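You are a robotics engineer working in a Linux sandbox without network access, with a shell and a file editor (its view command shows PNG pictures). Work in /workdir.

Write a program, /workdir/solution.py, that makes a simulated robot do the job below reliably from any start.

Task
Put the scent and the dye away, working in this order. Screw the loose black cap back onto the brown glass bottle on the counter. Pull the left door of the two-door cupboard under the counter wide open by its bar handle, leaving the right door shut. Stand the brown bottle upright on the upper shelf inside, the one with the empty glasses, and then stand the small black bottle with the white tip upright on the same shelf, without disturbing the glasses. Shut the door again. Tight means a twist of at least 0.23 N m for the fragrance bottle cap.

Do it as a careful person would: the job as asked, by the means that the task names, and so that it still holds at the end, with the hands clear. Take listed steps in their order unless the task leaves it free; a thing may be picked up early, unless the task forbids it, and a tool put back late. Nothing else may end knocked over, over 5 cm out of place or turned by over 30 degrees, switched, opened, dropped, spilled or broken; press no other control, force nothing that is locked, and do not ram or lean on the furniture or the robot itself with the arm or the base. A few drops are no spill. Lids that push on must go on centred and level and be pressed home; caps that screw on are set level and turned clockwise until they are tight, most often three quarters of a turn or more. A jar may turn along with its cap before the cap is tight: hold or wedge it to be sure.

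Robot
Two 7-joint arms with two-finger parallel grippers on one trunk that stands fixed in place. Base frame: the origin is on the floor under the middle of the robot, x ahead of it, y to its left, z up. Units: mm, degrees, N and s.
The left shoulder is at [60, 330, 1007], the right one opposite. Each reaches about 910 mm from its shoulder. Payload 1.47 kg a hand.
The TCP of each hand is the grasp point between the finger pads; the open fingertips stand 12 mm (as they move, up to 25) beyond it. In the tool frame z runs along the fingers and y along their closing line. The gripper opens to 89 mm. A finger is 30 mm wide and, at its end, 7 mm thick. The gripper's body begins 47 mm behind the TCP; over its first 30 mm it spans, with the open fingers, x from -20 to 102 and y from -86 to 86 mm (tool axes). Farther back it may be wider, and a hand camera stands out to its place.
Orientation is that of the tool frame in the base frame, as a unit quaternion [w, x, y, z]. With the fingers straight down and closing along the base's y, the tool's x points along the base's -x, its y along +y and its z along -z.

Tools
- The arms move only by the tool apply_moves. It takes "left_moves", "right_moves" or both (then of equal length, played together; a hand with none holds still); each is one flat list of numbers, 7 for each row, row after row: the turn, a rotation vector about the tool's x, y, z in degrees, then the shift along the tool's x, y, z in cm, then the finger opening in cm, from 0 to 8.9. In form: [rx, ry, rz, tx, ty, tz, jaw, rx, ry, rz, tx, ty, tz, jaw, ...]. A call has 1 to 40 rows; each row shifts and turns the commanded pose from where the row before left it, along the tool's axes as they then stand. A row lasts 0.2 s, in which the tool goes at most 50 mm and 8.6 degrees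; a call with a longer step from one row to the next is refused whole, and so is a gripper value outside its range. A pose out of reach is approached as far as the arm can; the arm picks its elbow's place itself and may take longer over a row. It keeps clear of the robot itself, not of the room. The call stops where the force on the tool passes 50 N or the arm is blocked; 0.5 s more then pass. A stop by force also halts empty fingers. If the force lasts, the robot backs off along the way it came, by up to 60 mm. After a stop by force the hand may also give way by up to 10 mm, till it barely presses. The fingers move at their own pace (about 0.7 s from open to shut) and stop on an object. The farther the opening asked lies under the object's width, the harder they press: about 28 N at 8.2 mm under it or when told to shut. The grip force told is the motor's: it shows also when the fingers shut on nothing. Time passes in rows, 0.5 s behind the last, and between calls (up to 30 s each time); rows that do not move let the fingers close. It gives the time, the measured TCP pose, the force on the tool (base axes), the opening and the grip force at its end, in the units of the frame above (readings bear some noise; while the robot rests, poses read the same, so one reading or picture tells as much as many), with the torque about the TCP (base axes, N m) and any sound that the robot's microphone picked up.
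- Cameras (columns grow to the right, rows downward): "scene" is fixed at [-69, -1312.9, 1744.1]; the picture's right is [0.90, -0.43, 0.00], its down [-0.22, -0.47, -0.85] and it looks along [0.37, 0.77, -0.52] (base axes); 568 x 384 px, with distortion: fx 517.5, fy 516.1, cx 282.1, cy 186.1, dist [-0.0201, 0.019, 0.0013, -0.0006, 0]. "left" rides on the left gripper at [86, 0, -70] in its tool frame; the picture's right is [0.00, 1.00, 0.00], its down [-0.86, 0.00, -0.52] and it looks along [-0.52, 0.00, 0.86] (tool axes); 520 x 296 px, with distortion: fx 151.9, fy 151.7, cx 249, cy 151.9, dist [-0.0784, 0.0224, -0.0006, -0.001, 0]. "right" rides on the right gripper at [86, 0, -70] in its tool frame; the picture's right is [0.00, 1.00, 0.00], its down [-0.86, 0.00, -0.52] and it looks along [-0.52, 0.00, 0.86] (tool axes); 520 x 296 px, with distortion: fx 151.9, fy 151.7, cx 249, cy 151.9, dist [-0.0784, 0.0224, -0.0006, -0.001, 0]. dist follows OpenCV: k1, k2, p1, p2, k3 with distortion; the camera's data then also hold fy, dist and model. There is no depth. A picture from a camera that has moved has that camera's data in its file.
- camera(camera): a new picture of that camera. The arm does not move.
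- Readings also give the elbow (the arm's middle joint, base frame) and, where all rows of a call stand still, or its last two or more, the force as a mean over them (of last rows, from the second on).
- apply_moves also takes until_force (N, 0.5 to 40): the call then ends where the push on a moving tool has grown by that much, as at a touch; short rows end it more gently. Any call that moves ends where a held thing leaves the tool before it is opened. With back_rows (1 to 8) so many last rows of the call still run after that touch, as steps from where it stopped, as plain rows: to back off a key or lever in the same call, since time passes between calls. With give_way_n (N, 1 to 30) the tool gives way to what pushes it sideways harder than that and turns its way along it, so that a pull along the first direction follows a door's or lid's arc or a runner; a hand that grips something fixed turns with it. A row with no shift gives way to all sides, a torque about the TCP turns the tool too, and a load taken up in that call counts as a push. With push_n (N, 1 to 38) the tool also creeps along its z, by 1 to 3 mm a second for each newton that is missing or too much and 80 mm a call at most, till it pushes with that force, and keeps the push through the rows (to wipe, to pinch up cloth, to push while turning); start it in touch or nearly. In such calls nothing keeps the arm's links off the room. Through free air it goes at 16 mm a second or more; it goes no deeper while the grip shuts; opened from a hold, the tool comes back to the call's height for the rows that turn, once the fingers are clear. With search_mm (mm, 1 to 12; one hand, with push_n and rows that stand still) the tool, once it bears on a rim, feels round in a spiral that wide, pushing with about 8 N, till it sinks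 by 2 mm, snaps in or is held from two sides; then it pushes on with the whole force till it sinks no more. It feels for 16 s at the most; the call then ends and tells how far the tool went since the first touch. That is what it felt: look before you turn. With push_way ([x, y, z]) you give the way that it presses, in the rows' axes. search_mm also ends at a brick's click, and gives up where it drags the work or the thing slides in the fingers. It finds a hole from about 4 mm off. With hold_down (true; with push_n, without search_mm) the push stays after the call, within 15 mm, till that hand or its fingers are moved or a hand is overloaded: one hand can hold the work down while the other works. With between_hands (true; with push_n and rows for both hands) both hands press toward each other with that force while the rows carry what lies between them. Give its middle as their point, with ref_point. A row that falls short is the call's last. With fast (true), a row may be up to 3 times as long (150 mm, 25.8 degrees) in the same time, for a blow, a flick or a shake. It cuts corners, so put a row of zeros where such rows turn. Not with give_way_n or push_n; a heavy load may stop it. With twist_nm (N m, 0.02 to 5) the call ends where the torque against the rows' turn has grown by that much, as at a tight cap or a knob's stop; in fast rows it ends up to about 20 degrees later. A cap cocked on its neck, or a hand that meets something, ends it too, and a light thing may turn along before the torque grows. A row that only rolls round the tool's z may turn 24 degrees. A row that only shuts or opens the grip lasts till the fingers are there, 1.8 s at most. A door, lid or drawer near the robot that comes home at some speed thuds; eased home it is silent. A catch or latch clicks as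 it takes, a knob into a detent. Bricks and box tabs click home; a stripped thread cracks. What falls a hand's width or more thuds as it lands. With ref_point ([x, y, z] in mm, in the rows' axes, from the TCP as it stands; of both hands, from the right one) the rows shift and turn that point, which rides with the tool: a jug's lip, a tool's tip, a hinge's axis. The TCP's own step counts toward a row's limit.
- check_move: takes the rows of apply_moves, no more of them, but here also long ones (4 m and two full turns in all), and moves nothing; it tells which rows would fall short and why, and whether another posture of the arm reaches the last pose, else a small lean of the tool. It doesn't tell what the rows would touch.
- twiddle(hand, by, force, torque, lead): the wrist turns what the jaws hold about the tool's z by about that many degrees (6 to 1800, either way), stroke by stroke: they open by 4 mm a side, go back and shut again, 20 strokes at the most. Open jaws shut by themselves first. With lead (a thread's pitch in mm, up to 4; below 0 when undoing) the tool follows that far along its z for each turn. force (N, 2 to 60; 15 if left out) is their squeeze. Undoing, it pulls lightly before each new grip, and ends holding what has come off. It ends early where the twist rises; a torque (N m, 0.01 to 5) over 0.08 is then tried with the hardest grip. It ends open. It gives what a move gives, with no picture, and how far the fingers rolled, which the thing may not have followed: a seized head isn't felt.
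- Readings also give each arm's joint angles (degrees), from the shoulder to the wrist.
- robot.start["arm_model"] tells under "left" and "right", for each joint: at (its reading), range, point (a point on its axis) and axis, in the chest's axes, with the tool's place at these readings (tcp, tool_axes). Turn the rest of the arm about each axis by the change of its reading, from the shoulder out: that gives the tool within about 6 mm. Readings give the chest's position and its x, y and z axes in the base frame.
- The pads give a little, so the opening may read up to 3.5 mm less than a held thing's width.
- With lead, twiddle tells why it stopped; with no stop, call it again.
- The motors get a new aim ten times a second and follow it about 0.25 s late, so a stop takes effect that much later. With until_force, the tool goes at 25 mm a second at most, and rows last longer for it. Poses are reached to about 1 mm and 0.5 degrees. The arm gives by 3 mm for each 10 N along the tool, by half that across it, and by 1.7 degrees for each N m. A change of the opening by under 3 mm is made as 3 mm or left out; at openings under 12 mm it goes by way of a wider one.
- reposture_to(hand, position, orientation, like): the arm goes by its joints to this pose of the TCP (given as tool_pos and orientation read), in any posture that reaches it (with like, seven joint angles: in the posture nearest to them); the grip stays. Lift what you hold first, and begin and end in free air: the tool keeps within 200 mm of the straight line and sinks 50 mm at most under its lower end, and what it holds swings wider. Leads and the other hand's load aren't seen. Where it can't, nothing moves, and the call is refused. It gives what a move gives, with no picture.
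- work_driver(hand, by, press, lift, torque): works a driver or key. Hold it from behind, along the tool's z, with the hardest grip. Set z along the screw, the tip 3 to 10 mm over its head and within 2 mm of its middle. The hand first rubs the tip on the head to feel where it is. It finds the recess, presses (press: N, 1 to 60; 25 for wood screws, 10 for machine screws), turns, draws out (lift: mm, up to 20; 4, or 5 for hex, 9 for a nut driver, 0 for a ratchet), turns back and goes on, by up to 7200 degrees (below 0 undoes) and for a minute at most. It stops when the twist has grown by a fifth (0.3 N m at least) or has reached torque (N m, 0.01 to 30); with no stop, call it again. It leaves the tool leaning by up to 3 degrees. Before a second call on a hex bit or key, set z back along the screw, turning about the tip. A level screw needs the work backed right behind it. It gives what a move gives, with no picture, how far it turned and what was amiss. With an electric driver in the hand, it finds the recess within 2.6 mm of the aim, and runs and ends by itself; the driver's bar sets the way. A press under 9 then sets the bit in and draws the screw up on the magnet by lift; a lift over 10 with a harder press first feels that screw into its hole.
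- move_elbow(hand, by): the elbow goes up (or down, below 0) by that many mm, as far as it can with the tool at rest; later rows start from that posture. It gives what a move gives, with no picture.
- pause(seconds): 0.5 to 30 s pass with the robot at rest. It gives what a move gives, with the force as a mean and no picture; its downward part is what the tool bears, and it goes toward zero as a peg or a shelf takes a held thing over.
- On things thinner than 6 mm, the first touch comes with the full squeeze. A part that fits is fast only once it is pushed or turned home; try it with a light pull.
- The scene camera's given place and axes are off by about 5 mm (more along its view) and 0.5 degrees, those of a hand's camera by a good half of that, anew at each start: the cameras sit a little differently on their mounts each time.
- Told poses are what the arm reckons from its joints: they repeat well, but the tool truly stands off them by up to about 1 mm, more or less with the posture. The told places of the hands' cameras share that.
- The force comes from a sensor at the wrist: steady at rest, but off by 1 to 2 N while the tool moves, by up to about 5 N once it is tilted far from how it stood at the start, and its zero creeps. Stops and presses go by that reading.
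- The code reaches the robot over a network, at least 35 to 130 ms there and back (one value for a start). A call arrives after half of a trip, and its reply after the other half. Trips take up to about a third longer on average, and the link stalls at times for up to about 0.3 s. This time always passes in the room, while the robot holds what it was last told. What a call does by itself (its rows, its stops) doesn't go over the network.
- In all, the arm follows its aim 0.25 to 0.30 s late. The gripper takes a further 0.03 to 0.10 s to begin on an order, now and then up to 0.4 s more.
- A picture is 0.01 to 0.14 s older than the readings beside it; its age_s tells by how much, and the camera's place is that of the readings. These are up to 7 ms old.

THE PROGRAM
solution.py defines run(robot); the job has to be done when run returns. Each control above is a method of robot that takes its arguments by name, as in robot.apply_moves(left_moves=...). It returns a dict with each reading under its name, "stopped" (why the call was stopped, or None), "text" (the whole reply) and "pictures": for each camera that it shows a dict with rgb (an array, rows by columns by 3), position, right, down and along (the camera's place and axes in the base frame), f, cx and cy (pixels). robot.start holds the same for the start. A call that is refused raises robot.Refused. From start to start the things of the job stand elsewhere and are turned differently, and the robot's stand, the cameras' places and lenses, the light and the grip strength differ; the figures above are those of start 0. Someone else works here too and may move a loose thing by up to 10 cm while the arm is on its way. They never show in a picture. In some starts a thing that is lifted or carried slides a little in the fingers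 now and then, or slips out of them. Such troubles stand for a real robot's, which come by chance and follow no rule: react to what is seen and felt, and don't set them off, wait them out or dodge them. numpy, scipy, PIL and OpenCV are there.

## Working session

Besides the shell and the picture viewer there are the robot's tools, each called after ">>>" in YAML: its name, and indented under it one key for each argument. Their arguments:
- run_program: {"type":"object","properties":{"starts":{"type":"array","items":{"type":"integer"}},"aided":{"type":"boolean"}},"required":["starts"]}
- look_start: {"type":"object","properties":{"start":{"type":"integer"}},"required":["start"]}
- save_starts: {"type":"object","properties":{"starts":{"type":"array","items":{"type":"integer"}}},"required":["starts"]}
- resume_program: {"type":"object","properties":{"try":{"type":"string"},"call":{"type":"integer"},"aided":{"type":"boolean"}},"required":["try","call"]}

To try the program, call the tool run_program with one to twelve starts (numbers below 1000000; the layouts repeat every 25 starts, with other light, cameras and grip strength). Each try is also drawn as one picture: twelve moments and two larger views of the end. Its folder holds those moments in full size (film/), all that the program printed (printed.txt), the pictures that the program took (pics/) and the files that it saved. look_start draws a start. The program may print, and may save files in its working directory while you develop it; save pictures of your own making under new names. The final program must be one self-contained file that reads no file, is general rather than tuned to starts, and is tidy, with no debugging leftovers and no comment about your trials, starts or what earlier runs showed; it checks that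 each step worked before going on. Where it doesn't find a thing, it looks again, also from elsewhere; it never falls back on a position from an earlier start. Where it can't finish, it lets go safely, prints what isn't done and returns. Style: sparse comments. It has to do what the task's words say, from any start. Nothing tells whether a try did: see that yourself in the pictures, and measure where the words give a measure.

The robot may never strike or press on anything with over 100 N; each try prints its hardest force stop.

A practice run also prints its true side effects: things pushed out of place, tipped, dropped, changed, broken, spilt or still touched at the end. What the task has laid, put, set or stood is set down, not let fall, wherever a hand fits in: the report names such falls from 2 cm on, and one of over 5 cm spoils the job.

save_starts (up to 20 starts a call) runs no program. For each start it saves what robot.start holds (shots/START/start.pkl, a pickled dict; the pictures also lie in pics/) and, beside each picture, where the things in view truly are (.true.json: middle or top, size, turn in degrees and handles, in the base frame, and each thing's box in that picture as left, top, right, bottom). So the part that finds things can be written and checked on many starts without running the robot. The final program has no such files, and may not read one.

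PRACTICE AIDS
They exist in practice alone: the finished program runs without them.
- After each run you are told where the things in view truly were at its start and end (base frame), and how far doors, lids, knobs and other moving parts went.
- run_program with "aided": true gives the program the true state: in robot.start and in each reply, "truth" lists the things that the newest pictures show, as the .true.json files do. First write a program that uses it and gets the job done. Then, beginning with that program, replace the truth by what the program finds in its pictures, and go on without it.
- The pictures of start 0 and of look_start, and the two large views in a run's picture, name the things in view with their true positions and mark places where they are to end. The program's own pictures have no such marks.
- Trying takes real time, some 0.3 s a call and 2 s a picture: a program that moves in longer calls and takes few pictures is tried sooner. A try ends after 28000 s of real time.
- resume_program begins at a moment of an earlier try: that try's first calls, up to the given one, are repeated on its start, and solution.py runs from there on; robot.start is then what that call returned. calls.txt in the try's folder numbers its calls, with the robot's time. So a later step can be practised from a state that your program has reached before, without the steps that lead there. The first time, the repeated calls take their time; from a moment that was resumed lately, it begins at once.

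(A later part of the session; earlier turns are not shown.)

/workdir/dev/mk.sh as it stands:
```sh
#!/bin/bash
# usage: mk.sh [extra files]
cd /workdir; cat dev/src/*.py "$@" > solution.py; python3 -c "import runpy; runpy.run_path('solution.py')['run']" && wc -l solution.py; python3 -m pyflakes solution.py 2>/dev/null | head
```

```bash
cd /workdir; cat dev/src/f_job.py
```

```text
RIM, SEATED, CAP_GRIP = 100., 90., 115.  # above the bottle's foot: the cap's lower edge on the rim and in the neck; the TCP
TWIST, STROKE, THREAD = .33, 70., 310.
DOOR_DOUBT, TRIES = 6., 6
# Ways to work the door: the tool's turn off the door's normal, the share of the door's turn that it follows,
# its roll, its first and last pitch, and where it touches.
Pull = namedtuple('Pull', 'skew follow roll first last z share')
Push = namedtuple('Push', 'skew follow roll first last v')


def rolled(pose, by):
    return pose[0], pose[1] @ rot_z(by)


class Job(Workplace):
    """The steps of the task; each raises Trouble where it cannot be sure that it worked."""

    def __init__(self, robot):
        super().__init__(robot)
        self.screwer, self.centred = None, False

    def centring_plans(self, hand, name):
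        """Plans to grip a thing from above twice, the second time crosswise."""
        candidates = []
        for yaw in range(0, 360, 15):
            for turn in (-90, 90):
                pose = grasp(name, self.where(name), yaw, 90)
                last = rolled(pose, turn)
                candidates.append((0, turn, way_in(pose) + chain([pose, last, raised(last, HOVER - pose[0][2])], (6, 2))[1:]))
        spaces = [self.space(hand, JAW[name])] * 4 + [self.space(hand, JAW[name], [name])] * 10
        return self.plans(hand, candidates, spaces, self.space(hand, JAW[name], roof=True))

    def centre(self, hand, name):
        """Push a thing onto the tool's axis with two crosswise grips, which tells its place exactly; ends gripping."""
        plan = self.close_in(name, lambda: self.centring_plans(hand, name))
        self.shut_on(hand, name)
        first = self.body.pose(hand)
        self.body.grip(hand, JAW[name])
        self.roll(hand, plan.tag)
        self.shut_on(hand, name)
        second = self.body.pose(hand)
        across = np.array([first[1][:2, 1], second[1][:2, 1]])
        self.things[name] = np.r_[np.linalg.solve(across, (across * [first[0][:2], second[0][:2]]).sum(1)), TOP]

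    def roll(self, hand, by, pace=22., **feel):
        count = int(abs(by) / pace) + 1
        stopped = self.body.rows(hand, [[0, 0, by / count, 0, 0, 0]] * count, **feel)
        if stopped and not feel:
            raise Trouble(f'the {hand} hand was stopped ({stopped})')
        return stopped

    def let_go(self, hand, jaw, height):
        self.body.grip(hand, jaw)
        p, R = self.body.pose(hand)
        self.go(hand, [(np.r_[p[:2], height], R)])

    def arrange(self):
        """Bring bottle and cap to where the screwing hand can work on them from above."""
        hand = self.screwer
        helper, bottle, cap = OTHER[hand], self.where('bottle'), self.where('cap')

        def for_bottle(feet):
            near, far = self.reach_of(hand, feet), self.reach_of(helper, feet)
            return (6 * ramp(near, 630, 680) + 3 * ramp(near, 480, 380) + 2.5 * ramp(far, 800, 870) + far / 1000
                    + np.linalg.norm(feet - bottle, axis=-1) / 800)

        def for_cap(feet):
            return 6 * ramp(self.reach_of(hand, feet), 640, 710) + np.linalg.norm(feet - cap, axis=-1) / 400

        self.park(helper)
        at_edge = not self.cupboard.bears(bottle, 30)
        if at_edge or for_bottle(bottle) > self.spots('bottle', for_bottle)[0][0] + 1.2 or not self.centring_plans(hand, 'bottle'):
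            self.fetch('bottle', for_bottle)
        self.park(helper)
        if not self.centring_plans(hand, 'cap'):
            self.fetch('cap', for_cap)
        self.park(helper)

    def centre_bottle(self):
        self.centre(self.screwer, 'bottle')
        self.let_go(self.screwer, JAW['bottle'], HOVER + 10)
        self.centred = True

    def see_unmoved(self):
        foot = self.where('bottle')
        if not self.look(self.screwer, 'bottle'):
            raise Trouble('things have been moved')
        self.things['bottle'] = foot

    def threading_plans(self, hand, foot):
        """Plans to bring the held cap over the neck at foot, wind the wrist back (by the tag) and turn the cap in."""
        load, R = self.load[hand], self.body.pose(hand)[1]

        def on_neck(yaw, height):
            return foot + height * UP - aim(yaw, 90) @ load.foot, aim(yaw, 90)

        candidates = []
        for turn in range(-180, 180, 20):
            for back in np.linspace(0, THREAD, 11):
                yaws = bearing(R[:, 0]) + turn + np.r_[np.linspace(0, back, 10), np.linspace(back, back - THREAD, 11)[1:]]
                candidates.append((abs(turn) / 90, back, [on_neck(yaws[0], RIM + 30)] + [on_neck(yaw, SEATED) for yaw in yaws]))
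        return self.plans(hand, candidates, [self.space(hand, JAW['cap'], ['bottle'])] * 21, self.space(hand, 28, load=load))

    def start_cap(self):
        """Set the cap level on the neck and turn it in as far as the loose bottle stays put."""
        if 'cap' not in self.loose:
            return
        hand = self.screwer = min(HANDS, key=lambda hand: self.reach_of(hand, self.where('cap')))
        self.arrange()
        self.centre_bottle()
        foot = self.things['bottle']
        self.centre(hand, 'cap')
        if self.things['bottle'] is not foot:
            raise Trouble('the bottle has been moved')
        pose, cap = self.body.pose(hand), self.things['cap']
        self.lift(hand, 'cap')
        self.load[hand].foot = pose[1].T @ (cap - pose[0])
        self.go(hand, [raised(pose, RIM + 30)])
        plan = self.approach(self.threading_plans(hand, foot), 'to the neck')
        self.see_unmoved()
        self.seat(hand, *raised(plan.path[1], -SEATED))
        self.load[hand] = None
        self.loose.remove('cap')
        self.things['bottle'] = np.r_[self.body.pose(hand)[0][:2], TOP]
        self.let_go(hand, JAW['cap'], plan.path[1][0][2])
        self.roll(hand, -plan.tag)
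        self.shut_on(hand, 'cap')
        self.roll(hand, THREAD, 14, push_n=9.)
        self.things['bottle'] = np.r_[self.body.pose(hand)[0][:2], TOP]
        self.let_go(hand, JAW['cap'], HOVER + 10)

    def seat(self, hand, base, R):
        """Lower the cap over the neck. Where it lands on the rim, the torque tells on which side the neck is."""
        self.go(hand, [(base + (RIM + 14) * UP, R)], 15)
        self.body.rest()
        idle = self.body.force(hand), self.body.torque(hand)
        places = base[:2] + np.mgrid[-4:4:.1, -4:4:.1].reshape(2, -1).T
        doubt = np.linalg.norm(places - base[:2], axis=1) / .7
        for _ in range(16):
            self.still_held(hand)
            bears_bottle = idle[0][2] - self.body.force(hand)[2] > .9
            touched = self.body.shift(hand, (base + (SEATED - 6) * UP - self.body.pose(hand)[0])[2] * UP, 2.2, until_force=3.)
            self.still_held(hand)
            if not touched:
                break
            if bears_bottle or self.body.pose(hand)[0][2] - base[2] < RIM - 2:
                return
            self.body.rows(hand, [[0, 0, 0, 0, 0, 3]] + [[0] * 6] * 4)
            push, turn = self.body.force(hand)[2] - idle[0][2], self.body.torque(hand) - idle[1]
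            if push > 1.5:
                off = self.body.pose(hand)[0][:2] - places
                apart = np.linalg.norm(off, axis=1, keepdims=True)
                side = np.array([turn[1], -turn[0]]) * 100 / push
                doubt += np.minimum(((off / (apart + .1) - side) ** 2).sum(1), 3) + 2 * ramp(apart[:, 0], .55, .25)
                chance = np.exp(doubt.min() - doubt)
                step = chance @ places / chance.sum() - self.body.pose(hand)[0][:2]
                self.body.rows(hand, [[0, 0, 0, 0, 0, -6], [0] * 6, [0, 0, 0, *(np.r_[step, 0] @ R)]] + [[0] * 6] * 4)
        self.go(hand, [(base + (RIM + 30) * UP, R)])
        raise Trouble('the cap did not sink onto the neck')

    def holding_plans(self, hand, foot, other, grips):
        """Plans to hold the bottle at foot from the side, under the other hand."""
        candidates = []
        for yaw, pitch, height in grips:
            pose = foot + height * UP, aim(yaw, pitch)
            candidates.append((0, (yaw, pitch, height), chain([raised(backed(pose, 170), 110), backed(pose, 110), pose], (3, 3))))
        spaces = [self.space(hand, JAW['bottle'], ['bottle'], other=other)] * 7
        return self.plans(hand, candidates, spaces, self.space(hand, JAW['bottle'], roof=True, other=other))

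    def meeting(self, foot, load=None):
        """A grip for the helping hand on the bottle at foot, and plans for the screwing hand's strokes beside it."""
        hand, helper = self.screwer, OTHER[self.screwer]
        arm, top = self.body.arms[hand], foot + CAP_GRIP * UP
        bare = Space(arm, 0, [])
        over = arm.solve(self.body.joints(hand), top, self.body.pose(hand)[1], 10)[0]
        toward = bearing(foot - self.body.arms[helper].shoulder)
        grips = [(toward + turn, pitch, height) for turn in range(-70, 71, 10) for pitch in (3, 8, 13, 18) for height in (32, 42)]
        tried = set()
        for hold in self.holding_plans(helper, foot, bare.balls(over)[:bare.first_palm], grips):
            if hold.tag not in tried and len(tried) < 8:
                tried.add(hold.tag)
                other = Space(self.body.arms[helper], JAW['bottle'], []).balls(hold.joints[-1])
                candidates = [(0, None, [(top + 50 * UP * (not load), aim(yaw, 90))] +
                               [(top, aim(yaw - turn, 90)) for turn in np.linspace(0, STROKE, 6)])
                              for yaw in hold.tag[0] + STROKE / 2 + np.arange(-30, 31, 15)]
                strokes = self.plans(hand, candidates, [self.space(hand, 38, ['bottle'], other=other)] * 7,
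                                     self.space(hand, JAW['cap'], load=load))
                if strokes:
                    return hold.tag, strokes
        return None, []

    def tighten_cap(self):
        """Hold the bottle with the other hand and turn the cap tight; out of that hand's reach, bring it nearer."""
        hand, helper = self.screwer, OTHER[self.screwer]
        if not self.centred:
            self.centre_bottle()
        foot = home = self.where('bottle')
        grip, strokes = self.meeting(foot)
        if grip:
            self.body.jaw[hand] = 38.
            self.down_to_cap(strokes)
        else:
            self.lift_by_cap(hand)
            shoulder = self.body.arms[helper].shoulder
            for distance in (840, 790, 720, 640):
                foot = np.r_[(shoulder + (home - shoulder) * min(distance / self.reach_of(helper, home), 1))[:2], TOP + CARRY]
                grip, strokes = self.meeting(foot, self.load[hand])
                if grip:
                    break
            self.approach(strokes, 'to the other hand')
        self.body.jaw[helper] = JAW['bottle']
        hold = self.approach(self.holding_plans(helper, foot, self.balls(hand), [grip]), 'to hold the bottle')
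        self.go(helper, hold.path[3::3], 25)
        self.shut_on(helper, 'bottle')
        try:
            self.turn_tight(hand)
        finally:
            self.body.grip(helper, JAW['bottle'])
            self.go(helper, hold.path[3::-3])
            if self.load[hand]:
                self.put_on_counter(hand, lambda feet: np.linalg.norm(feet - home, axis=-1) / 100)
            else:
                self.let_go(hand, 38, HOVER + 10)

    def down_to_cap(self, plans):
        plan = self.approach(plans, 'to the cap')
        self.see_unmoved()
        self.go(plan.hand, plan.path[1:2])

    def lift_by_cap(self, hand):
        top = self.where('bottle') + CAP_GRIP * UP
        candidates = [(0, None, chain([(top + 55 * UP, aim(yaw, 90)), (top, aim(yaw, 90))], (1,))) for yaw in range(0, 360, 15)]
        self.body.jaw[hand] = JAW['cap']
        space = self.space(hand, JAW['cap'], ['bottle'])
        self.down_to_cap(self.plans(hand, candidates, [space] * 2, space))
        self.shut_on(hand, 'cap')
        self.lift(hand, 'bottle')

    def turn_tight(self, hand):
        """Turn by strokes till the cap resists, then by small steps till it bears the twist at rest; ends gripping it."""
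        self.body.rest()
        idle, start = self.body.torque(hand)[2], self.body.pose(hand)[1]
        for _ in range(12):
            self.shut_on(hand, 'cap')
            stopped = self.roll(hand, STROKE - 24, 5, twist_nm=.18)
            if stopped or self.body.torque(hand)[2] - idle > .12:
                for _ in range(8):
                    self.body.rows(hand, [[0, 0, 3, 0, 0, 0]] + [[0] * 6] * 3)
                    if self.body.torque(hand)[2] - idle > TWIST:
                        return
            self.body.grip(hand, 38)
            self.roll(hand, np.degrees(turn_between(self.body.pose(hand)[1], start) @ start[:, 2]))
        self.shut_on(hand, 'cap')
        raise Trouble('the cap does not get tight')

    def door_axes(self, door, way, pitch):
        return aim(self.cupboard.yaw + way.skew - way.follow * door, pitch, way.roll)

    def bar_pose(self, door, pull, pitch):
        R = self.door_axes(door, pull, pitch)
        return self.cupboard.at(BAR_U, BAR_V, pull.z, door) - 6 * R[:, 2], R

    def pulling_plans(self, hand, end):
        """Plans to pull the door by its bar to the angle end, with a steeper grip from some share of the way on."""
        pulls = [Pull(0, 1, roll, first, last, 819, share) for first in (24, 33, 42) for last in (45, 60, 75, 88)
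                 for roll in (0, 180) for share in (.2, .4)]
        pulls += [Pull(skew, follow, roll, first, last, 765, .4) for skew in (-30, -15, 0, 15, 30) for follow in (.3, .6, 1)
                  for first, last in ((20, 20), (40, 40), (40, 52)) for roll in (0, 180)]
        plans = []
        for share in (.2, .4):
            angles = self.door + (end - self.door) * np.r_[np.linspace(0, share, 4), [share] * 2, np.linspace(share, 1, 7)]
            candidates = []
            for pull in (pull for pull in pulls if pull.share == share):
                arc = [self.bar_pose(angle, pull, pitch) for angle, pitch in
                       zip(angles, np.interp(range(len(angles)), (3, 6), (pull.first, pull.last)))]
                candidates.append((0, pull, between(backed(arc[0], 165), arc[0], 3) + arc[1:] + [backed(arc[-1], 70)]))
            spaces = [self.space(hand, BAR_JAW, ['bar'], door=angle) for angle in (self.door, self.door, *angles, end)]
            plans += self.plans(hand, candidates, spaces, self.space(hand, BAR_JAW, roof=True))
        return plans

    def door_plans(self, planner, goal, jaw):
        """The plans of the nearest hand that takes the door to the goal angle, or else part of the way; and how far."""
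        hands = sorted(HANDS, key=lambda hand: self.reach_of(hand, self.cupboard.at(BAR_U, BAR_V, 0, min(self.door, goal))))
        for share in (1, .93, .75, .55, .35):
            for hand in hands:
                self.park(OTHER[hand])
                end = self.door + (goal - self.door) * share
                plans = planner(hand, end)
                if plans:
                    self.body.jaw[hand] = jaw
                    return plans, end
        raise NoWay('no way was found to move the door')

    def see_handles(self, hand):
        """Place the cupboard exactly by its handles; tells whether they were about where thought."""
        seen = find_handles(self.view(hand), self.cupboard)
        if seen is None:
            raise Trouble('the handles were not seen')
        shift, self.cupboard = np.linalg.norm(seen.hinge - self.cupboard.hinge), seen
        return shift < 12

    def feel_bar(self, hand):
        if not 7 < self.body.width(hand) < 17:
            raise Trouble('the bar is not in the fingers')

    def pull(self, hand, pull, end):
        """Grip the bar, which shows its place exactly, and take it round the hinge."""
        self.go(hand, [backed(self.bar_pose(self.door, pull, pull.first), 110)])
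        for pitch, share in ((pull.first, pull.share), (pull.last, 1))[pull.first == pull.last:]:
            self.go(hand, [self.bar_pose(self.door, pull, pitch)], 22)
            aimed = self.body.pose(hand)
            self.body.grip(hand, 0)
            self.feel_bar(hand)
            self.cupboard.hinge += (self.body.pose(hand)[0] - aimed[0]) @ aimed[1][:, 1] * aimed[1][:, 1] * (1, 1, 0)
            angles = self.door + (end - self.door) * share * (1 - np.cos(np.linspace(0, np.pi, int(12 + 8 * share)))) / 2
            try:
                self.go(hand, [self.bar_pose(angle, pull, pitch) for angle in angles], 45, aimed=aimed)
            finally:
                p, R = self.body.pose(hand)
                self.door = (bearing((BAR_U, BAR_V)) - bearing(self.cupboard.local(p + 6 * R[:, 2])) + 90) % 360 - 90
            self.feel_bar(hand)
            self.body.grip(hand, BAR_JAW)
        self.go(hand, [backed(self.body.pose(hand), 70)])

    def open_door(self):
        if self.door:
            self.shut_door()
        elif not self.setbacks:
            self.cupboard = find_cupboard(self.views) or self.cupboard
        for _ in range(5):
            goal = min(self.cupboard.widest(8), 88)
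            if self.door > goal - 7:
                return
            plans, end = self.door_plans(self.pulling_plans, goal, BAR_JAW)
            plan = self.approach(plans, 'to the handle')
            if self.door or self.see_handles(plan.hand):
                self.pull(plan.hand, plan.tag, end)
        raise Trouble('the door did not open')

    def push_pose(self, door, push):
        """The pose in which the shut fingers' tips touch the door's face."""
        open_by = ramp(door, 5, 45)
        R = self.door_axes(door, push, push.last + (push.first - push.last) * open_by)
        inward = rot_z(self.cupboard.yaw - door)[:, 0]
        reach = max(inward @ R @ (x, y, tip_reach(0)) for x in (-15, 15) for y in (-7, 7))
        return self.cupboard.at(0, push.v, 790 + 60 * open_by, door) - reach * inward, R

    def pushing_plans(self, hand, end):
        pushes = [Push(skew, follow, roll, first, last, v) for skew in (-30, 0, 30) for follow in (.4, 1) for roll in (0, 180)
                  for first in (30, 50, 70, 88) for last in (15, 38) for v in (-200, -290)]
        angles = np.r_[self.door + DOOR_DOUBT + 6, np.linspace(self.door, end, 10)]
        candidates = []
        for push in pushes:
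            arc = [self.push_pose(angle, push) for angle in angles]
            candidates.append((0, push, arc + [backed(arc[-1], 90)]))
        travel = self.space(hand, 0, roof=True)
        travel.fixed += self.cupboard.blocks(self.door + DOOR_DOUBT)[-5:-3]
        return self.plans(hand, candidates, [travel] + [self.space(hand, 0, ['door'], door=angle) for angle in (*angles[1:], end)],
                          travel)

    def shut_door(self):
        """Push the door home with the fingertips, slowly at first and last, till it stands firm in its frame."""
        for _ in range(5):
            plans, end = self.door_plans(self.pushing_plans, 0, 0.)
            plan = self.approach(plans, 'to the door')
            hand, push = plan.hand, plan.tag
            self.body.grip(hand, 0)
            first, last = self.door + DOOR_DOUBT + 6, max(end, 5)
            try:
                self.go(hand, [self.push_pose(last + (first - last) * (1 + np.cos(x)) / 2, push) for x in np.linspace(0, np.pi, 36)])
            finally:
                self.door = np.clip(-90 - bearing(self.cupboard.local(self.body.pose(hand)[0] + 25 * self.body.pose(hand)[1][:, 2])), 1, 94)
            firm = not end and self.body.move(hand, [self.push_pose(angle, push) for angle in (0, -6)], 4, until_force=10.)
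            if firm and self.cupboard.local(self.body.pose(hand)[0])[0] > self.cupboard.local(self.push_pose(0, push)[0])[0] - 9:
                self.door = 0.
            self.go(hand, [backed(self.body.pose(hand), 90)])
            if not self.door:
                return
        raise Trouble('the door did not shut')

    def shelving_plans(self, hand, load, R):
        spots = [((load.name == 'bottle') * (.6 - abs(v + 215) / 170 + .3 * (u < 110)) + .2 * (u < 90), self.cupboard.at(u, v, SHELF))
                 for v in range(-115, -316, -40) for u in (75, 105, 135)]
        return self.setting_plans(hand, load, R, spots, self.cupboard.yaw - bearing(R[:, 2]) + np.arange(-45, 46, 9), True)

    def stowing_grasps(self, name, shelvings):
        """Grasp plans, rated also by how well the thing goes on from there along the shelving plans of their pitch."""
        rated = []
        hand = next(iter(shelvings.values()))[0].hand
        grasps = self.grasp_plans(hand, name, shelvings, lambda yaw, pitch: max(pitch - 24, 0) / 20)
        for pitch, goals in shelvings.items():
            plans = [plan for plan in grasps if plan.tag[1] == pitch]
            if plans:
                paths = [goals[i].path for i in RNG.integers(len(goals), size=3 * len(plans))]
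                q = np.repeat([plan.joints[-1] for plan in plans], 3, 0)
                costs = onward_cost(goals[0].spaces, paths, q, goals[0].travel).reshape(-1, 3).min(1)
                rated += [plan._replace(cost=plan.cost + min(cost, goals[0].cost + 1)) for plan, cost in zip(plans, costs)]
        return rated

    def stow(self, name):
        """Stand a thing on the upper shelf."""
        self.where(name)
        shelvings = {}
        for hand in sorted(HANDS, key=lambda hand: self.reach_of(hand, self.cupboard.at(0, -DOOR_WIDTH, 0))):
            if not shelvings:
                shelver = hand
                self.park(OTHER[hand])
                for pitch in SIDE_PITCHES:
                    p, R = grasp(name, np.zeros(3), 0, pitch)
                    plans = self.shelving_plans(hand, Load(name, -R.T @ p, R.T @ UP), R)
                    if plans:
                        shelvings[pitch] = plans
        if not shelvings:
            raise NoWay('no way was found onto the shelf')

        def planner():
            return self.stowing_grasps(name, shelvings)

        if not planner():
            self.fetch(name, lambda feet: np.abs(self.reach_of(shelver, feet) - 680) / 60)
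            self.park(OTHER[shelver])
        self.take(name, planner)
        self.set_down(shelver, lambda: self.shelving_plans(shelver, self.load[shelver], self.body.pose(shelver)[1]))
        self.loose.remove(name)

    def withdraw(self, hand):
        """Open an empty hand and draw it back into free air."""
        if self.body.jaw[hand] < 30:
            self.body.grip(hand, min(self.body.width(hand) + 25, 89))
        space, pose = self.space(hand, self.body.jaw[hand], [*self.things, 'bar', 'door']), self.body.pose(hand)
        if self.space(hand, self.body.jaw[hand], roof=True).gaps(self.body.joints(hand)).min() < 15:
            back, level = backed(pose, 75), pose[1][:, 2] * (1, 1, 0)
            ends = [raised(back, max(HOVER - back[0][2], 20)), (back[0] - 170 * level, back[1]), backed(pose, 120)]
            end = max(ends, key=lambda end: space.hand_gap(*map(np.array, zip(*between(back, end, 6)))).min() + end[0][2] / 20)
            self.go(hand, [back, end], 20)

    def clear_hands(self):
        """Put down what the hands hold and draw them back."""
        for hand in sorted(HANDS, key=lambda hand: self.load[hand] is not None):
            if self.load[hand] and self.body.width(hand) > 18:
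                self.put_down(hand)
            self.load[hand] = None
            self.withdraw(hand)

    def recover(self):
        self.centred = False
        self.clear_hands()
        self.survey()


def run(robot):
    job = Job(robot)
    steps = [('finding the things', lambda: job.survey(robot.start['pictures'])),
             ('setting the cap on', job.start_cap), ('tightening the cap', job.tighten_cap),
             ('opening the door', job.open_door), ('shelving the brown bottle', lambda: job.stow('bottle')),
             ('shelving the dye', lambda: job.stow('dye')), ('shutting the door', job.shut_door)]
    for number, (_, step) in enumerate(steps):
        for job.setbacks in range(TRIES):
            if job.attempt(step):
                break
            if job.setbacks == TRIES - 1 or not job.cupboard:
                if job.cupboard:
                    job.attempt(job.clear_hands)
                print('Not done: ' + ', '.join(name for name, _ in steps[number:]) + '.')
                return
            job.attempt(job.recover)
    print('Done.')
```

```bash
cd /workdir; cat dev/src/d_sight.py; cat dev/dbg.py
```

```text
# Looks of the things from the foot up: height, radius, and how the part below counts as dark low, dark high, white.
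PROFILE = {'bottle': [(0, 22, 0, 0, 0), (9, 23, 1, 0, 0), (50, 23, .25, 0, 0), (62, 23, .3, 1, 0), (80, 10, .3, 1, 0),
                      (94, 10, 0, .7, 0), (95, 13, 0, 0, 0), (106, 13, 0, 0, 0)],
           'dye': [(0, 13.5, 0, 0, 0), (17, 14, 1, 0, 0), (43, 14, .06, .06, 0), (63, 14, 0, 1, 0), (64, 11, 0, 1, 0),
                   (82, 10, 0, 0, 1), (95, 2, 0, 0, 1)],
           'cap': [(0, 14, 0, 0, 0), (17, 14, 1, 1, 0)]}
SHAPE = {'open bottle': [(0, 22.5), (66, 23.3), (81, 10.8), (100, 10.8), (100.1, 9)],
         'bottle': [(0, 22.5), (66, 23.3), (81, 10.8), (87, 10.8), (87.1, 14), (105, 13.9)],
         'dye': [(0, 13.3), (60.5, 13.8), (63, 11.1), (77.5, 11), (89, 3.7), (96, 2.5)]}
CHANCE_FIT = {'bottle': .15, 'dye': .22, 'cap': .47}
DEEPEST = 390.  # no hand reaches farther in over the counter
CIRCLE = rot_z(np.arange(0, 360, 15))[:, :, 0]


def ramp(x, zero, one):
    return np.clip((x - zero) / (one - zero), 0, 1)


def peak_of(score):
    """Row and column of the highest value, to a fraction of a cell."""
    at = np.array(np.unravel_index(np.argmax(score), score.shape))
    fine = at.astype(float)
    for axis, step in enumerate(np.eye(score.ndim, dtype=int)):
        if 0 < at[axis] < score.shape[axis] - 1:
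            a, b, c = (score[tuple(at + k * step)] for k in (-1, 0, 1))
            fine[axis] += (c - a) / (2 * (2 * b - a - c) + 1e-9)
    return fine


def outline(shape, feet, ups, eye):
    """Both ends of short strokes along the rims and sides of a round thing at each pose, and which the eye sees."""
    z, r = np.array(SHAPE[shape], np.float32).T
    high = ((eye - feet) * ups).sum(1, keepdims=True)
    out = eye - feet - high * ups
    far = np.linalg.norm(out, axis=1, keepdims=True) + 1e-3
    axes = np.stack([out / far, np.cross(ups, out / far), ups], 1).astype(np.float32)
    turn = np.linspace(0, 2 * np.pi, 25)
    lines = [(radius * np.cos(turn), radius * np.sin(turn), height + 0 * far) for height, radius in zip(z, r)]
    for z0, z1, r0, r1 in zip(z, z[1:], r, r[1:]):
        f = np.linspace(0, 1, int((z1 - z0) / 5) + 1)
        cos = (r0 + (r1 - r0) / (z1 - z0) * (high - z0)) / far
        cos[np.abs(cos) >= 1] = np.nan
        radius = r0 + f * (r1 - r0)
        lines += [(radius * cos, radius * side * np.sqrt(1 - cos ** 2), z0 + f * (z1 - z0)) for side in (-1, 1)]
    lines = [np.stack(np.broadcast_arrays(*line), -1).astype(np.float32) for line in lines]
    a, b = (np.concatenate([line[:, part] for line in lines], 1) for part in (slice(-1), slice(1, None)))
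    seen, a, b = np.isfinite(a[..., 0]), np.nan_to_num(a), np.nan_to_num(b)
    way = np.c_[far, 0 * far, high][:, None].astype(np.float32) - (a + b) / 2
    way /= np.linalg.norm(way, axis=2, keepdims=True)
    for step in (2, 6, 15, 30, 55):
        x = (a + b) / 2 + step * way
        seen &= np.hypot(x[..., 0], x[..., 1]) > np.interp(x[..., 2], z, r, 0, 0) - .35
    return feet[:, None] + a @ axes, feet[:, None] + b @ axes, seen


class View:
    """A picture with its camera; `free` marks the pixels that the robot (given as balls) leaves free."""

    def __init__(self, data, balls):
        self.rgb = np.asarray(data['rgb'], np.float32)
        self.at = np.array(data['position'], float)
        self.axes = np.array([data['right'], data['down'], data['along']], float)
        self.lens = np.array([[data['f'], 0, data['cx']], [0, data.get('fy', data['f']), data['cy']], [0, 0, 1.]])
        self.warp = np.array(data.get('dist', np.zeros(5)), float)
        self.size = self.rgb.shape[1::-1]
        w, h = self.size[0] // 2, self.size[1] // 2
        self.sight = self.rays(np.stack(np.meshgrid(np.arange(w), np.arange(h)), -1) * 2 + .5).astype(np.float32)
        free = np.ones((h, w), np.uint8)
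        for *centre, r in balls:
            to = np.array(centre) - self.at
            r += 2.5 + .008 * np.linalg.norm(to)
            if to @ to > (r + 25) ** 2:
                free[self.sight @ to.astype(np.float32) > np.sqrt(to @ to - r * r)] = 0
        self.free = self.enlarged(cv2.morphologyEx(free, cv2.MORPH_OPEN, np.ones((5, 5), np.uint8)))

    def enlarged(self, half):
        return cv2.resize(half.astype(np.float32), self.size, interpolation=cv2.INTER_NEAREST)

    def rays(self, pixels):
        flat = cv2.undistortPointsIter(np.reshape(pixels, (-1, 1, 2)).astype(float), self.lens, self.warp, None, None,
                                       (3, 20, 1e-6))[:, 0]
        way = np.c_[flat, np.ones(len(flat))] @ self.axes
        return (way / np.linalg.norm(way, axis=1)[:, None]).reshape(np.shape(pixels)[:-1] + (3,))

    def on_plane(self, rays, z):
        return self.at + rays * ((z - self.at[2]) / np.minimum(rays[..., 2:], -1e-3))

    def project(self, X):
        c = (X - self.at) @ self.axes.T
        x, y = (np.clip(c[..., i] / np.maximum(c[..., 2], 1e-3), -2.6, 2.6) for i in (0, 1))
        k1, k2, p1, p2, k3 = self.warp
        r = x * x + y * y
        g = np.maximum(1 + r * (k1 + r * (k2 + r * k3)), .7)
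        bent = np.stack([x * g + 2 * p1 * x * y + p2 * (r + 2 * x * x), y * g + p1 * (r + 2 * y * y) + 2 * p2 * x * y], -1)
        return bent * self.lens.diagonal()[:2] + self.lens[:2, 2]

    def sample(self, image, X):
        """The image's values at the points X (rows by columns by 3); zero outside the picture."""
        return cv2.remap(image, self.project(X).astype(np.float32), None, cv2.INTER_LINEAR)

    def warmth(self):
        """About 1 on wood and 0 on grey or white, whatever the colour of the light."""
        red, _, blue = np.moveaxis(cv2.GaussianBlur(self.rgb, (0, 0), .8), 2, 0)
        lit = (self.free > 0) & (red > np.percentile(red, 40)) & (red < 250)
        warm = red - blue * np.percentile(red[lit] / (blue[lit] + 1), 12)
        return warm / max(np.percentile(warm[lit], 92), 8)

    def region(self, cupboard, z, u, v):
        """Free pixels that look at a level rectangle of the cupboard's frame."""
        p = cupboard.local(self.on_plane(self.sight, z))
        return self.free * self.enlarged((p[..., 0] > u[0]) & (p[..., 0] < u[1]) & (p[..., 1] > v[0]) & (p[..., 1] < v[1])) > 0

    def shades(self, ground):
        """How brown, how black, how much darker and how white each pixel is, against the ground pixels' colour."""
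        ratio = self.rgb / np.maximum(np.median(self.rgb[ground], 0), 1)
        glare = cv2.medianBlur(np.where(ground, np.clip(ratio[..., 1], 1, 2.5) * 100, 100).astype(np.uint8), 31) / np.float32(100)
        red, green, blue = np.moveaxis(ratio, 2, 0) / glare
        reddish = ramp((red - green) / (red + green + .15), .06, .2)
        brown = ramp(green, .7, .4) * (.25 + .75 * reddish)
        white = ramp(blue / (red + .01), 1.02, 1.12) * ramp(green, .5, .7)
        return brown, ramp(green, .66, .4) * (1 - reddish), ramp(green, .8, .45), white

    def drawn(self, name, foot):
        """The thing's picture in four layers (dark low, dark high, white, all) and the corner of this cut-out."""
        rings = self.project(np.array([foot + z * UP + r * CIRCLE for z, r, *_ in PROFILE[name]]))
        corner = np.floor(rings.min((0, 1))).astype(int) - 8
        w, h = np.minimum(np.ceil(rings.max((0, 1))).astype(int) + 9 - corner, 400)
        layers = np.zeros((3 * h, 3 * w, 4), np.float32)
        for a, b, (_, _, *shade) in zip(rings, rings[1:], PROFILE[name][1:]):
            outline = cv2.convexHull(np.round((np.vstack([a, b]) - corner) * 3 + 1).astype(np.int32))
            cv2.fillConvexPoly(layers, outline, (*shade, 1))
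        return cv2.split(cv2.resize(layers, (w, h), interpolation=cv2.INTER_AREA)), corner

    def hiding(self, name, foot):
        """The pixels that a thing takes up."""
        layers, corner = self.drawn(name, foot)
        return cv2.dilate(cv2.warpAffine(layers[3], np.c_[np.eye(2), corner], self.size), np.ones((3, 3))) > .2

    def match(self, name, foot, dark, dim, white, free):
        """Fit a thing that stands about at foot to the shades; gives how well it fits (0 to 1) and its foot."""
        middle = SIZE[name][1] * .4 * UP
        for spread in (1., .3, .1):
            if np.linalg.norm(foot + middle - self.at) < 60 or not self.shows(foot + middle):
                return 0., foot
            (low, high, tip, inside), corner = self.drawn(name, foot)
            rim = int(np.clip(np.sqrt(inside.sum()) / 6, 4 if name == 'cap' else 3, 6))
            light = tip + cv2.dilate(inside, cv2.getStructuringElement(cv2.MORPH_ELLIPSE, (2 * rim + 1,) * 2)) - inside
            play = int(spread * max(inside.shape) / 2) + 2

            def mean(image, part):
                cut = cv2.warpAffine(image, np.c_[np.eye(2), play - corner], np.add(part.shape[::-1], 2 * play))
                return cv2.matchTemplate(cut, part / (part.sum() + 1e-3), cv2.TM_CCORR)

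            parts = [(dark, low), (dark, high), (white, tip)]
            weights = [min(part.sum() / inside.sum(), .15) for _, part in parts]
            score = np.prod([(np.abs(mean(shade * free, part)) / np.maximum(mean(free, part), .8)) ** (weight / sum(weights))
                             for (shade, part), weight in zip(parts, weights) if weight], 0)
            score -= mean(dim * free, light) + np.maximum(.75 - mean(free, light), 0)
            pixel = self.project(foot + middle) + peak_of(score)[::-1] - play
            foot = self.on_plane(self.rays(pixel), foot[2] + middle[2]) - middle
        return float(score.max()), foot

    def edges(self, blur):
        """The direction of the brightness slope as a doubled angle, about 1 long on a clear edge."""
        light = np.log(cv2.GaussianBlur(self.rgb, (0, 0), blur) + 25)
        dx, dy = (cv2.Sobel(light, -1, *order) / 8 for order in ((1, 0), (0, 1)))
        field = np.stack([(dx * dx - dy * dy).sum(2), (2 * dx * dy).sum(2)], -1)
        return field / (np.linalg.norm(field, axis=2, keepdims=True) + (.1 / blur) ** 2)

    def fit_outline(self, shape, poses, low, high, count):
        """The numbers between low and high for which poses (feet, ups) lays an outline best on edges; and how well."""
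        x = RNG.uniform(low, high, (count, len(low)))
        spread = .6 * np.subtract(high, low) / count ** (1 / 3)
        for blur, keep in ((2.2, 60), (1.5, 30), (1., 15), (.7, 10), (.7, 0)):
            a, b, seen = outline(shape, *poses(x), self.at)
            edge = self.sample(self.edges(blur), (a + b) / 2)
            dx, dy = np.moveaxis(self.project(b) - self.project(a), -1, 0)
            length = np.hypot(dx, dy) + 1e-6
            along = (((dy * dy - dx * dx) * edge[..., 0] - 2 * dx * dy * edge[..., 1]) / length * seen).sum(1)
            whole = (length * seen).sum(1) + 1e-3
            order = np.argsort(-along / whole ** .3)
            best, share = x[order[0]], along[order[0]] / whole[order[0]]
            x = x[order[:keep]]
            x = np.vstack([x, np.clip(RNG.normal(np.repeat(x, 10, 0), spread), low, high)])
            spread *= .6
        return best, share

    def find_upright(self, shape, foot, play):
        """How far off the foot a thing is seen to stand, within play, and how clearly."""
        return self.fit_outline(shape, lambda x: (foot + x, UP + 0 * x), -np.array(play), play, 700)

    def shows(self, points):
        pixels = self.project(points)
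        return bool((pixels > 0).all() and (pixels < self.size).all())

    def sightings(self, names, cupboard, expected=()):
        """For each of the things, the places on the counter where this view shows it, as (fit, foot)."""
        ground = self.region(cupboard, TOP, TOP_U, TOP_V)
        if ground.sum() < 1500:
            return {name: [] for name in names}
        brown, black, dim, white = self.shades(ground)
        found, free = {}, self.free
        for name in (name for name in PROFILE if name in names):
            dark = brown if name == 'bottle' else black
            _, _, stats, centres = cv2.connectedComponentsWithStats(((dark * free > .5) & ground).astype(np.uint8))
            blobs = [i for i in 1 + np.argsort(-stats[1:, 4])[:12] if stats[i, 4] > 4]
            lift = SIZE[name][1] * .35
            feet = [self.on_plane(self.rays(centres[i]), TOP + lift) - lift * UP for i in blobs]
            fits = []
            for foot in feet + ([expected[name]] if name in expected else []):
                fit, foot = self.match(name, foot, dark, dim if name == 'cap' else (dim + dark) / 2, white, free)
                fit += .17 * (name in expected and np.linalg.norm(foot - expected[name]) < 25)
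                if fit > CHANCE_FIT[name] and cupboard.bears(foot, 0) and cupboard.local(foot)[0] < DEEPEST:
                    fits.append((fit, foot))
            found[name] = sorted(fits, key=lambda f: -f[0])
            if fits and found[name][0][0] > CHANCE_FIT[name] + .14:
                free = free * ~self.hiding(name, found[name][0][1])
        return found


def find_cupboard(views):
    """Lay the counter top over the wood seen in the views, then fit its edges; None if it is not there."""
    warmth = [view.warmth() for view in views]
    cells = np.arange(-1800, 1801, 15.)
    grid = np.stack([*np.meshgrid(cells, cells, indexing='ij'), np.full((len(cells),) * 2, TOP - 5)], -1)
    seen = [view.sample(view.free, grid) for view in views]
    wood = sum((ramp(view.sample(warm, grid), .35, .7) - .5) * free for view, warm, free in zip(views, warmth, seen))
    wood = wood / np.maximum(sum(seen), 1)
    box = np.array([np.ptp(TOP_V), np.ptp(TOP_U)]) // 30 * 2 + 1
    best = (0,)
    for yaw in range(-88, 89, 2):
        turned = cv2.warpAffine(wood, cv2.getRotationMatrix2D(((len(cells) - 1) / 2,) * 2, -yaw, 1), wood.shape)
        inner, outer = (cv2.boxFilter(turned, -1, tuple(map(int, box + k)), normalize=False, borderType=0) for k in (0, 12))
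        score = np.where(cells[:, None] > 0, 2 * inner - outer, 0)
        i, j = np.unravel_index(np.argmax(score), score.shape)
        best = max(best, (score[i, j], yaw, cells[i], cells[j]))
    if best[0] < .12 * box.prod():
        return None
    pose = np.array([*(rot_z(best[1]) @ (best[2] - np.mean(TOP_U), best[3] - np.mean(TOP_V), 0))[:2], best[1]])
    for play in (130, 60, 45):
        points, outward, trust = map(np.concatenate, zip(*(
            counter_edge(view, warm, Cupboard(*pose), play) for view, warm in zip(views, warmth))))
        if len(points) < 15:
            return None
        edge = np.where(outward > 0, (TOP_U[1], TOP_V[1], 0), (TOP_U[0], TOP_V[0], 0))

        def misses(x):
            return np.r_[((Cupboard(*x).local(points) - edge) * outward).sum(1) * trust, (x - pose) / 200]

        pose = optimize.least_squares(misses, pose, loss='soft_l1' if play > 100 else 'cauchy', x_scale=(1, 1, .1)).x
    return Cupboard(*pose)


def counter_edge(view, warmth, cupboard, play):
    """Points where the wood ends, with the outward way (cupboard frame) of their side and the trust in them."""
    found = []
    across = np.linspace(-play, play, 101)
    for axis, side in ((0, 0), (1, 0), (1, 1), (0, 1)):
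        limits, out = (TOP_U, TOP_V), np.eye(3)[axis] * (2 * side - 1)
        along = np.arange(limits[1 - axis][0] + 20, 170 if axis and side else limits[1 - axis][1] - 40, 12 if axis else 20)
        faces = side == 0 and cupboard.local(view.at)[axis] < limits[axis][0]
        P = np.outer(along, np.eye(3)[1 - axis]) + np.eye(3)[axis] * limits[axis][side] + UP * (TOP - TOP_THICK * faces)
        X = cupboard.at(*np.moveaxis(P[:, None] + across[:, None] * out, -1, 0))
        level = view.sample(warmth, X)
        if side:  # the walls shade the wood beside them
            light = view.sample(view.rgb[..., 0], X) + 1
            level *= np.median(light[:, :20], 1, keepdims=True) / light
        for x, w, free in zip(X, level, view.sample(view.free, X).min(1)):
            inner, outer = np.median(w[:20]), np.median(w[-20:])
            if free > .99 and inner - outer > .3:
                point = x[np.argmax(np.cumsum(w - (inner + outer) / 2))] + (x[1] - x[0]) / 2
                way = point - view.at
                slant = abs(way[2]) / np.hypot(way[2], way @ rot_z(cupboard.yaw) @ out)
                found.append((point, out, slant / (2 + .007 * np.linalg.norm(way))))
    return [np.reshape([f[i] for f in found], shape) for i, shape in enumerate(((-1, 3), (-1, 3), (-1,)))]


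def find_things(views, cupboard, names):
    """The feet of those things on the counter that the views agree on."""
    sightings = [view.sightings(names, cupboard) for view in views]
    things = {}
    for name in names:
        best = .08
        for _, foot in (sighting for seen in sightings for sighting in seen[name]):
            support, feet = 0., []
            for view, seen in zip(views, sightings):
                near = [(fit, other) for fit, other in seen[name] if np.linalg.norm(other - foot) < 45]
                if near:
                    support += near[0][0] - CHANCE_FIT[name]
                    feet.append((near[0][1], near[0][0] / np.linalg.norm(foot - view.at) ** 2))
                elif view.sample(view.free, foot + 10 * UP + 25 * CIRCLE[None]).min() > .5:
                    support -= .12
            if support > best:
                best, things[name] = support, np.average([f for f, _ in feet], 0, [w for _, w in feet])
    return things


def find_clutter(views, cupboard, things):
    """Blocks for all else on the counter: the space through which no view sees bare wood."""
    u, v, levels = np.arange(0, 540, 10.), np.arange(-760, 470, 10.), (8, 35, 65, 100, 160)
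    bare, taken = np.zeros((2, len(levels) - 1, len(u), len(v)), bool)
    for view in views:
        ground = view.region(cupboard, TOP, TOP_U, TOP_V)
        if ground.sum() < 1500:
            continue
        light = cv2.GaussianBlur(view.rgb[..., 0], (0, 0), .8) + 1
        tint = view.warmth() / light
        around = cv2.medianBlur(np.where(ground, light - 1, np.median(light[ground])).astype(np.uint8), 61)
        odd = (tint < .72 * np.median(tint[ground])) | (light < .8 * around)
        mine = sum((view.hiding(name, foot) for name, foot in things.items() if view.shows(foot)), np.zeros(odd.shape))
        free = view.free * (cv2.dilate(mine, np.ones((11, 11))) == 0)
        for i, z in enumerate(levels[:-1]):
            X = cupboard.at(u[:, None], v, TOP + z)
            bare[i] |= view.sample(view.free * ~odd, X) > .9
            taken[i] |= view.sample(free * odd, X) > .5
    solid = taken & ~bare
    count, labels = cv2.connectedComponents(cv2.morphologyEx(solid[0].astype(np.uint8), cv2.MORPH_OPEN, np.ones((3, 3))))
    blocks = []
    for cells in (labels == k for k in range(1, count)):
        i, j = np.nonzero(cells)
        centre, size, yaw = cv2.minAreaRect(np.c_[u[i], v[j]].astype(np.float32))
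        top = levels[np.argmin([(level & cells).sum() > .15 * len(i) for level in solid] + [False])]
        blocks.append(block(cupboard.at(*centre, 0), cupboard.yaw + yaw, np.array(size) / 2, (TOP, TOP + top), 15))
    return blocks


def upright_lines(view, feet, z, offsets):
    """Brightness beside upright lines, by line, piece of height and offset across the view; and which pieces show."""
    to = feet[:, :2] - view.at[:2]
    across = np.c_[to[:, 1], -to[:, 0], np.zeros(len(to))] / np.linalg.norm(to, axis=1)[:, None]
    X = feet[:, None, None] + np.linspace(*z, 24)[:, None, None] * UP + np.array(offsets)[:, None] * across[:, None, None]
    X = X.reshape(len(feet), -1, 3)
    light, free = (view.sample(image, X).reshape(len(feet), 4, 6, -1) for image in (np.log(view.rgb.mean(2) + 10), view.free))
    return light.mean(2), free.min((2, 3)) > .9


def bar_fit(view, feet):
    """How clearly both sides of an upright bar handle show at each of the feet."""
    light, shown = upright_lines(view, feet, (BAR_Z[0] + 6, BAR_Z[1] - 6), (-7.6, -4.4, 4.4, 7.6))
    sides = (np.minimum(np.abs(light[..., 1::2] - light[..., ::2]), .4) * shown[..., None]).sum(1)
    return np.sqrt(sides.prod(1)) / np.maximum(shown.sum(1), 2)


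def find_handles(view, cupboard):
    """The cupboard moved sideways till both bars and the gap between the shut doors lie as seen, or None."""
    shifts = np.arange(-80, 80, .5)
    left, right, gap = (cupboard.at(u, v + shifts, 0) for u, v in ((BAR_U, BAR_V), (BAR_U, RIGHT_BAR_V), (0, -DOOR_WIDTH)))
    light, shown = upright_lines(view, gap, (560, 850), (-4, 0, 4))
    crack = (np.clip(light[..., ::2].min(2) - light[..., 1], 0, .3) * shown).sum(1) / np.maximum(shown.sum(1), 2)
    score = sum(ndimage.gaussian_filter1d(part, 3) for part in (bar_fit(view, left), bar_fit(view, right), crack))
    if score.max() < .15:
        return None
    return Cupboard(*cupboard.at(0, shifts[np.argmax(score)], 0)[:2], cupboard.yaw)


import pickle, time
np.set_printoptions(precision=1, suppress=True, linewidth=220)
def extra_text(r): return [l for l in r['text'].split('\n') if l and not l.startswith(('left_','right_','chest','time_s','right joints','left joints'))]
_call = Body.call
def _logged(self, tool, **k):
    t = time.time()
    self.n = getattr(self, 'n', 0) + 1
    try:
        out = _call(self, tool, **k)
    except Trouble as e:
        print('   #', self.n, tool, 'REFUSED', e); raise
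    r = self.now
    h = k.get('hand') or ('left' if 'left_moves' in k else 'right' if 'right_moves' in k else getattr(self, 'lasthand', 'right'))
    self.lasthand = h
    kk = {a: b for a, b in k.items() if a not in ('left_moves', 'right_moves', 'hand', 'position', 'orientation', 'like')}
    n = len(k.get(h + '_moves', [])) // 7
    dev = ' dev %.1f' % np.abs(np.array(k['like']) - r[h + '_joint angles']).max() if 'like' in k else ''
    if VERBOSE: print(f"   #{self.n} t{r['time_s']} {tool[:6]} {h[0]}{n or ''} {kk or ''}{dev} p{r[h+'_tool_pos']} F{r[h+'_force']} T{r[h+'_wrist_torque']} w{r[h+'_gripper_width']}/{r[h+'_grip_force']:.0f}", (r['stopped'] or '')[:70], *[l[:150] for l in extra_text(r) if l != r['stopped']][:3])
    return out
Body.call = _logged
VERBOSE = True
def truth(b, cam='scene', key='fragr'):
    b.n = getattr(b, 'n', 0) + 1
    r = b.robot.camera(camera=cam)
    print('   truth', [(t['name'][:5] + t['name'][-3:], t['centre'], t.get('yaw'), t.get('tilt')) for t in r.get('truth', []) if key in t['name']])
    return {t['name']: t for t in r.get('truth', [])}
def settle(b, h, pose, n=2):
    for k in range(n):
        if np.linalg.norm(b.pose(h)[0] - pose[0]) > .15: b.move(h, [pose], 20)
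def meet(a, c):
    A = np.array([a[1][:2, 1], c[1][:2, 1]])
    return np.linalg.solve(A, [A[0] @ a[0][:2], A[1] @ c[0][:2]])
_look, _approach, _survey, _down, _view = Job.look, Job.approach, Job.survey, Job.set_down, Job.view
def _places(self): return {n: f.round(1)[:2].tolist() for n, f in self.things.items()}
def _look2(self, hand, wanted, again=True):
    try: return _look(self, hand, wanted, again)
    finally: print('   look', self.body.n, wanted, _places(self))
def _survey2(self, pictures=None):
    try: return _survey(self, pictures)
    finally: print('   survey', self.cupboard and (self.cupboard.hinge, round(float(self.cupboard.yaw), 1)), _places(self))
def _approach2(self, plans, purpose):
    p = _approach(self, plans, purpose)
    print(f'  > {p.hand} {purpose} n{len(plans)} cost {p.cost:.1f} lead {bool(p.lead)} tag {np.round(p.tag) if p.tag is not None else ""} q {np.degrees(p.joints[0]).round()} dev {np.degrees(np.abs(self.body.joints(p.hand) - p.joints[0]).max()):.1f}')
    return p
_fit = View.fit_outline
def _fit2(self, shape, *a):
    x, share = _fit(self, shape, *a)
    print('   fit', shape, x, round(float(share), 2))
    return x, share
View.fit_outline = _fit2
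def _view2(self, camera, pictures=None):
    if not pictures: self.body.n = getattr(self.body, 'n', 0) + 1
    return _view(self, camera, pictures)
Job.look, Job.approach, Job.survey, Job.view = _look2, _approach2, _survey2, _view2
_run = run
def run(robot):
    import sys, io
    class Tee:
        def __init__(s): s.log = open('log.txt', 'w'); s.out = sys.stdout; s.buf = ''
        def write(s, t):
            s.log.write(t); s.log.flush(); s.buf += t
            while '\n' in s.buf:
                l, s.buf = s.buf.split('\n', 1)
                if not l.startswith('  '): s.out.write(l + '\n')
        def flush(s): s.out.flush()
    sys.stdout = Tee()
    _run(robot)
MODEL = {'left': {'at': [51.9, -19.96, -15.7, 94.14, -5.48, 105.12, -144.34], 'range': [[-175.0, 175.0], [-116.0, 118.0], [-175.0, 175.0], [-3.0, 181.0], [-175.0, 175.0], [-95.0, 178.0], [-175.0, 175.0]], 'point': [[60.0, 330.0, 0.0], [60.0, 330.0, 0.0], [-1.7, 408.7, 275.4], [38.8, 380.1, 292.6], [295.5, 205.0, 456.2], [295.5, 205.0, 456.2], [357.1, 160.7, 359.1]], 'axis': [[0.0, 0.0, -1.0], [0.787, 0.617, 0.0], [0.2107, -0.2687, -0.9399], [0.6007, 0.7941, -0.0924], [-0.7844, 0.5631, -0.26], [0.5832, 0.8123, -0.0002], [0.0009, -0.0004, 1.0]], 'slides': [False, False, False, False, False, False, False], 'tcp': [357.0, 160.7, 209.3], 'tool_axes': [[-1.0, 0.0003, 0.0009], [0.0003, 1.0, 0.0004], [-0.0009, 0.0004, -1.0]]}, 'right': {'at': [65.69, -24.05, -24.82, 95.97, -10.21, 105.78, -140.08], 'range': [[-175.0, 175.0], [-116.0, 118.0], [-175.0, 175.0], [-3.0, 181.0], [-175.0, 175.0], [-95.0, 178.0], [-175.0, 175.0]], 'point': [[60.0, -330.0, 0.0], [60.0, -330.0, 0.0], [10.8, -438.8, 267.6], [48.8, -408.2, 287.0], [294.2, -220.5, 453.9], [294.2, -220.5, 453.9], [352.5, -171.6, 356.9]], 'axis': [[0.0, 0.0, 1.0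], [-0.9113, 0.4117, 0.0], [-0.1678, -0.3714, 0.9132], [-0.6694, 0.723, 0.171], [0.7373, 0.618, 0.273], [-0.6425, 0.7663, 0.0005], [0.0005, 0.0011, -1.0]], 'slides': [False, False, False, False, False, False, False], 'tcp': [352.6, -171.4, 207.1], 'tool_axes': [[-1.0, -0.001, -0.0005], [-0.001, 1.0, 0.0011], [0.0005, 0.0011, -1.0]]}}
def resumed(robot):
    if 'arm_model' not in robot.start: robot.start['arm_model'] = MODEL
    return Body(robot)
```

```bash
cd /workdir; dev/mk.sh dev/dbg.py
```

```text
1853 solution.py
```

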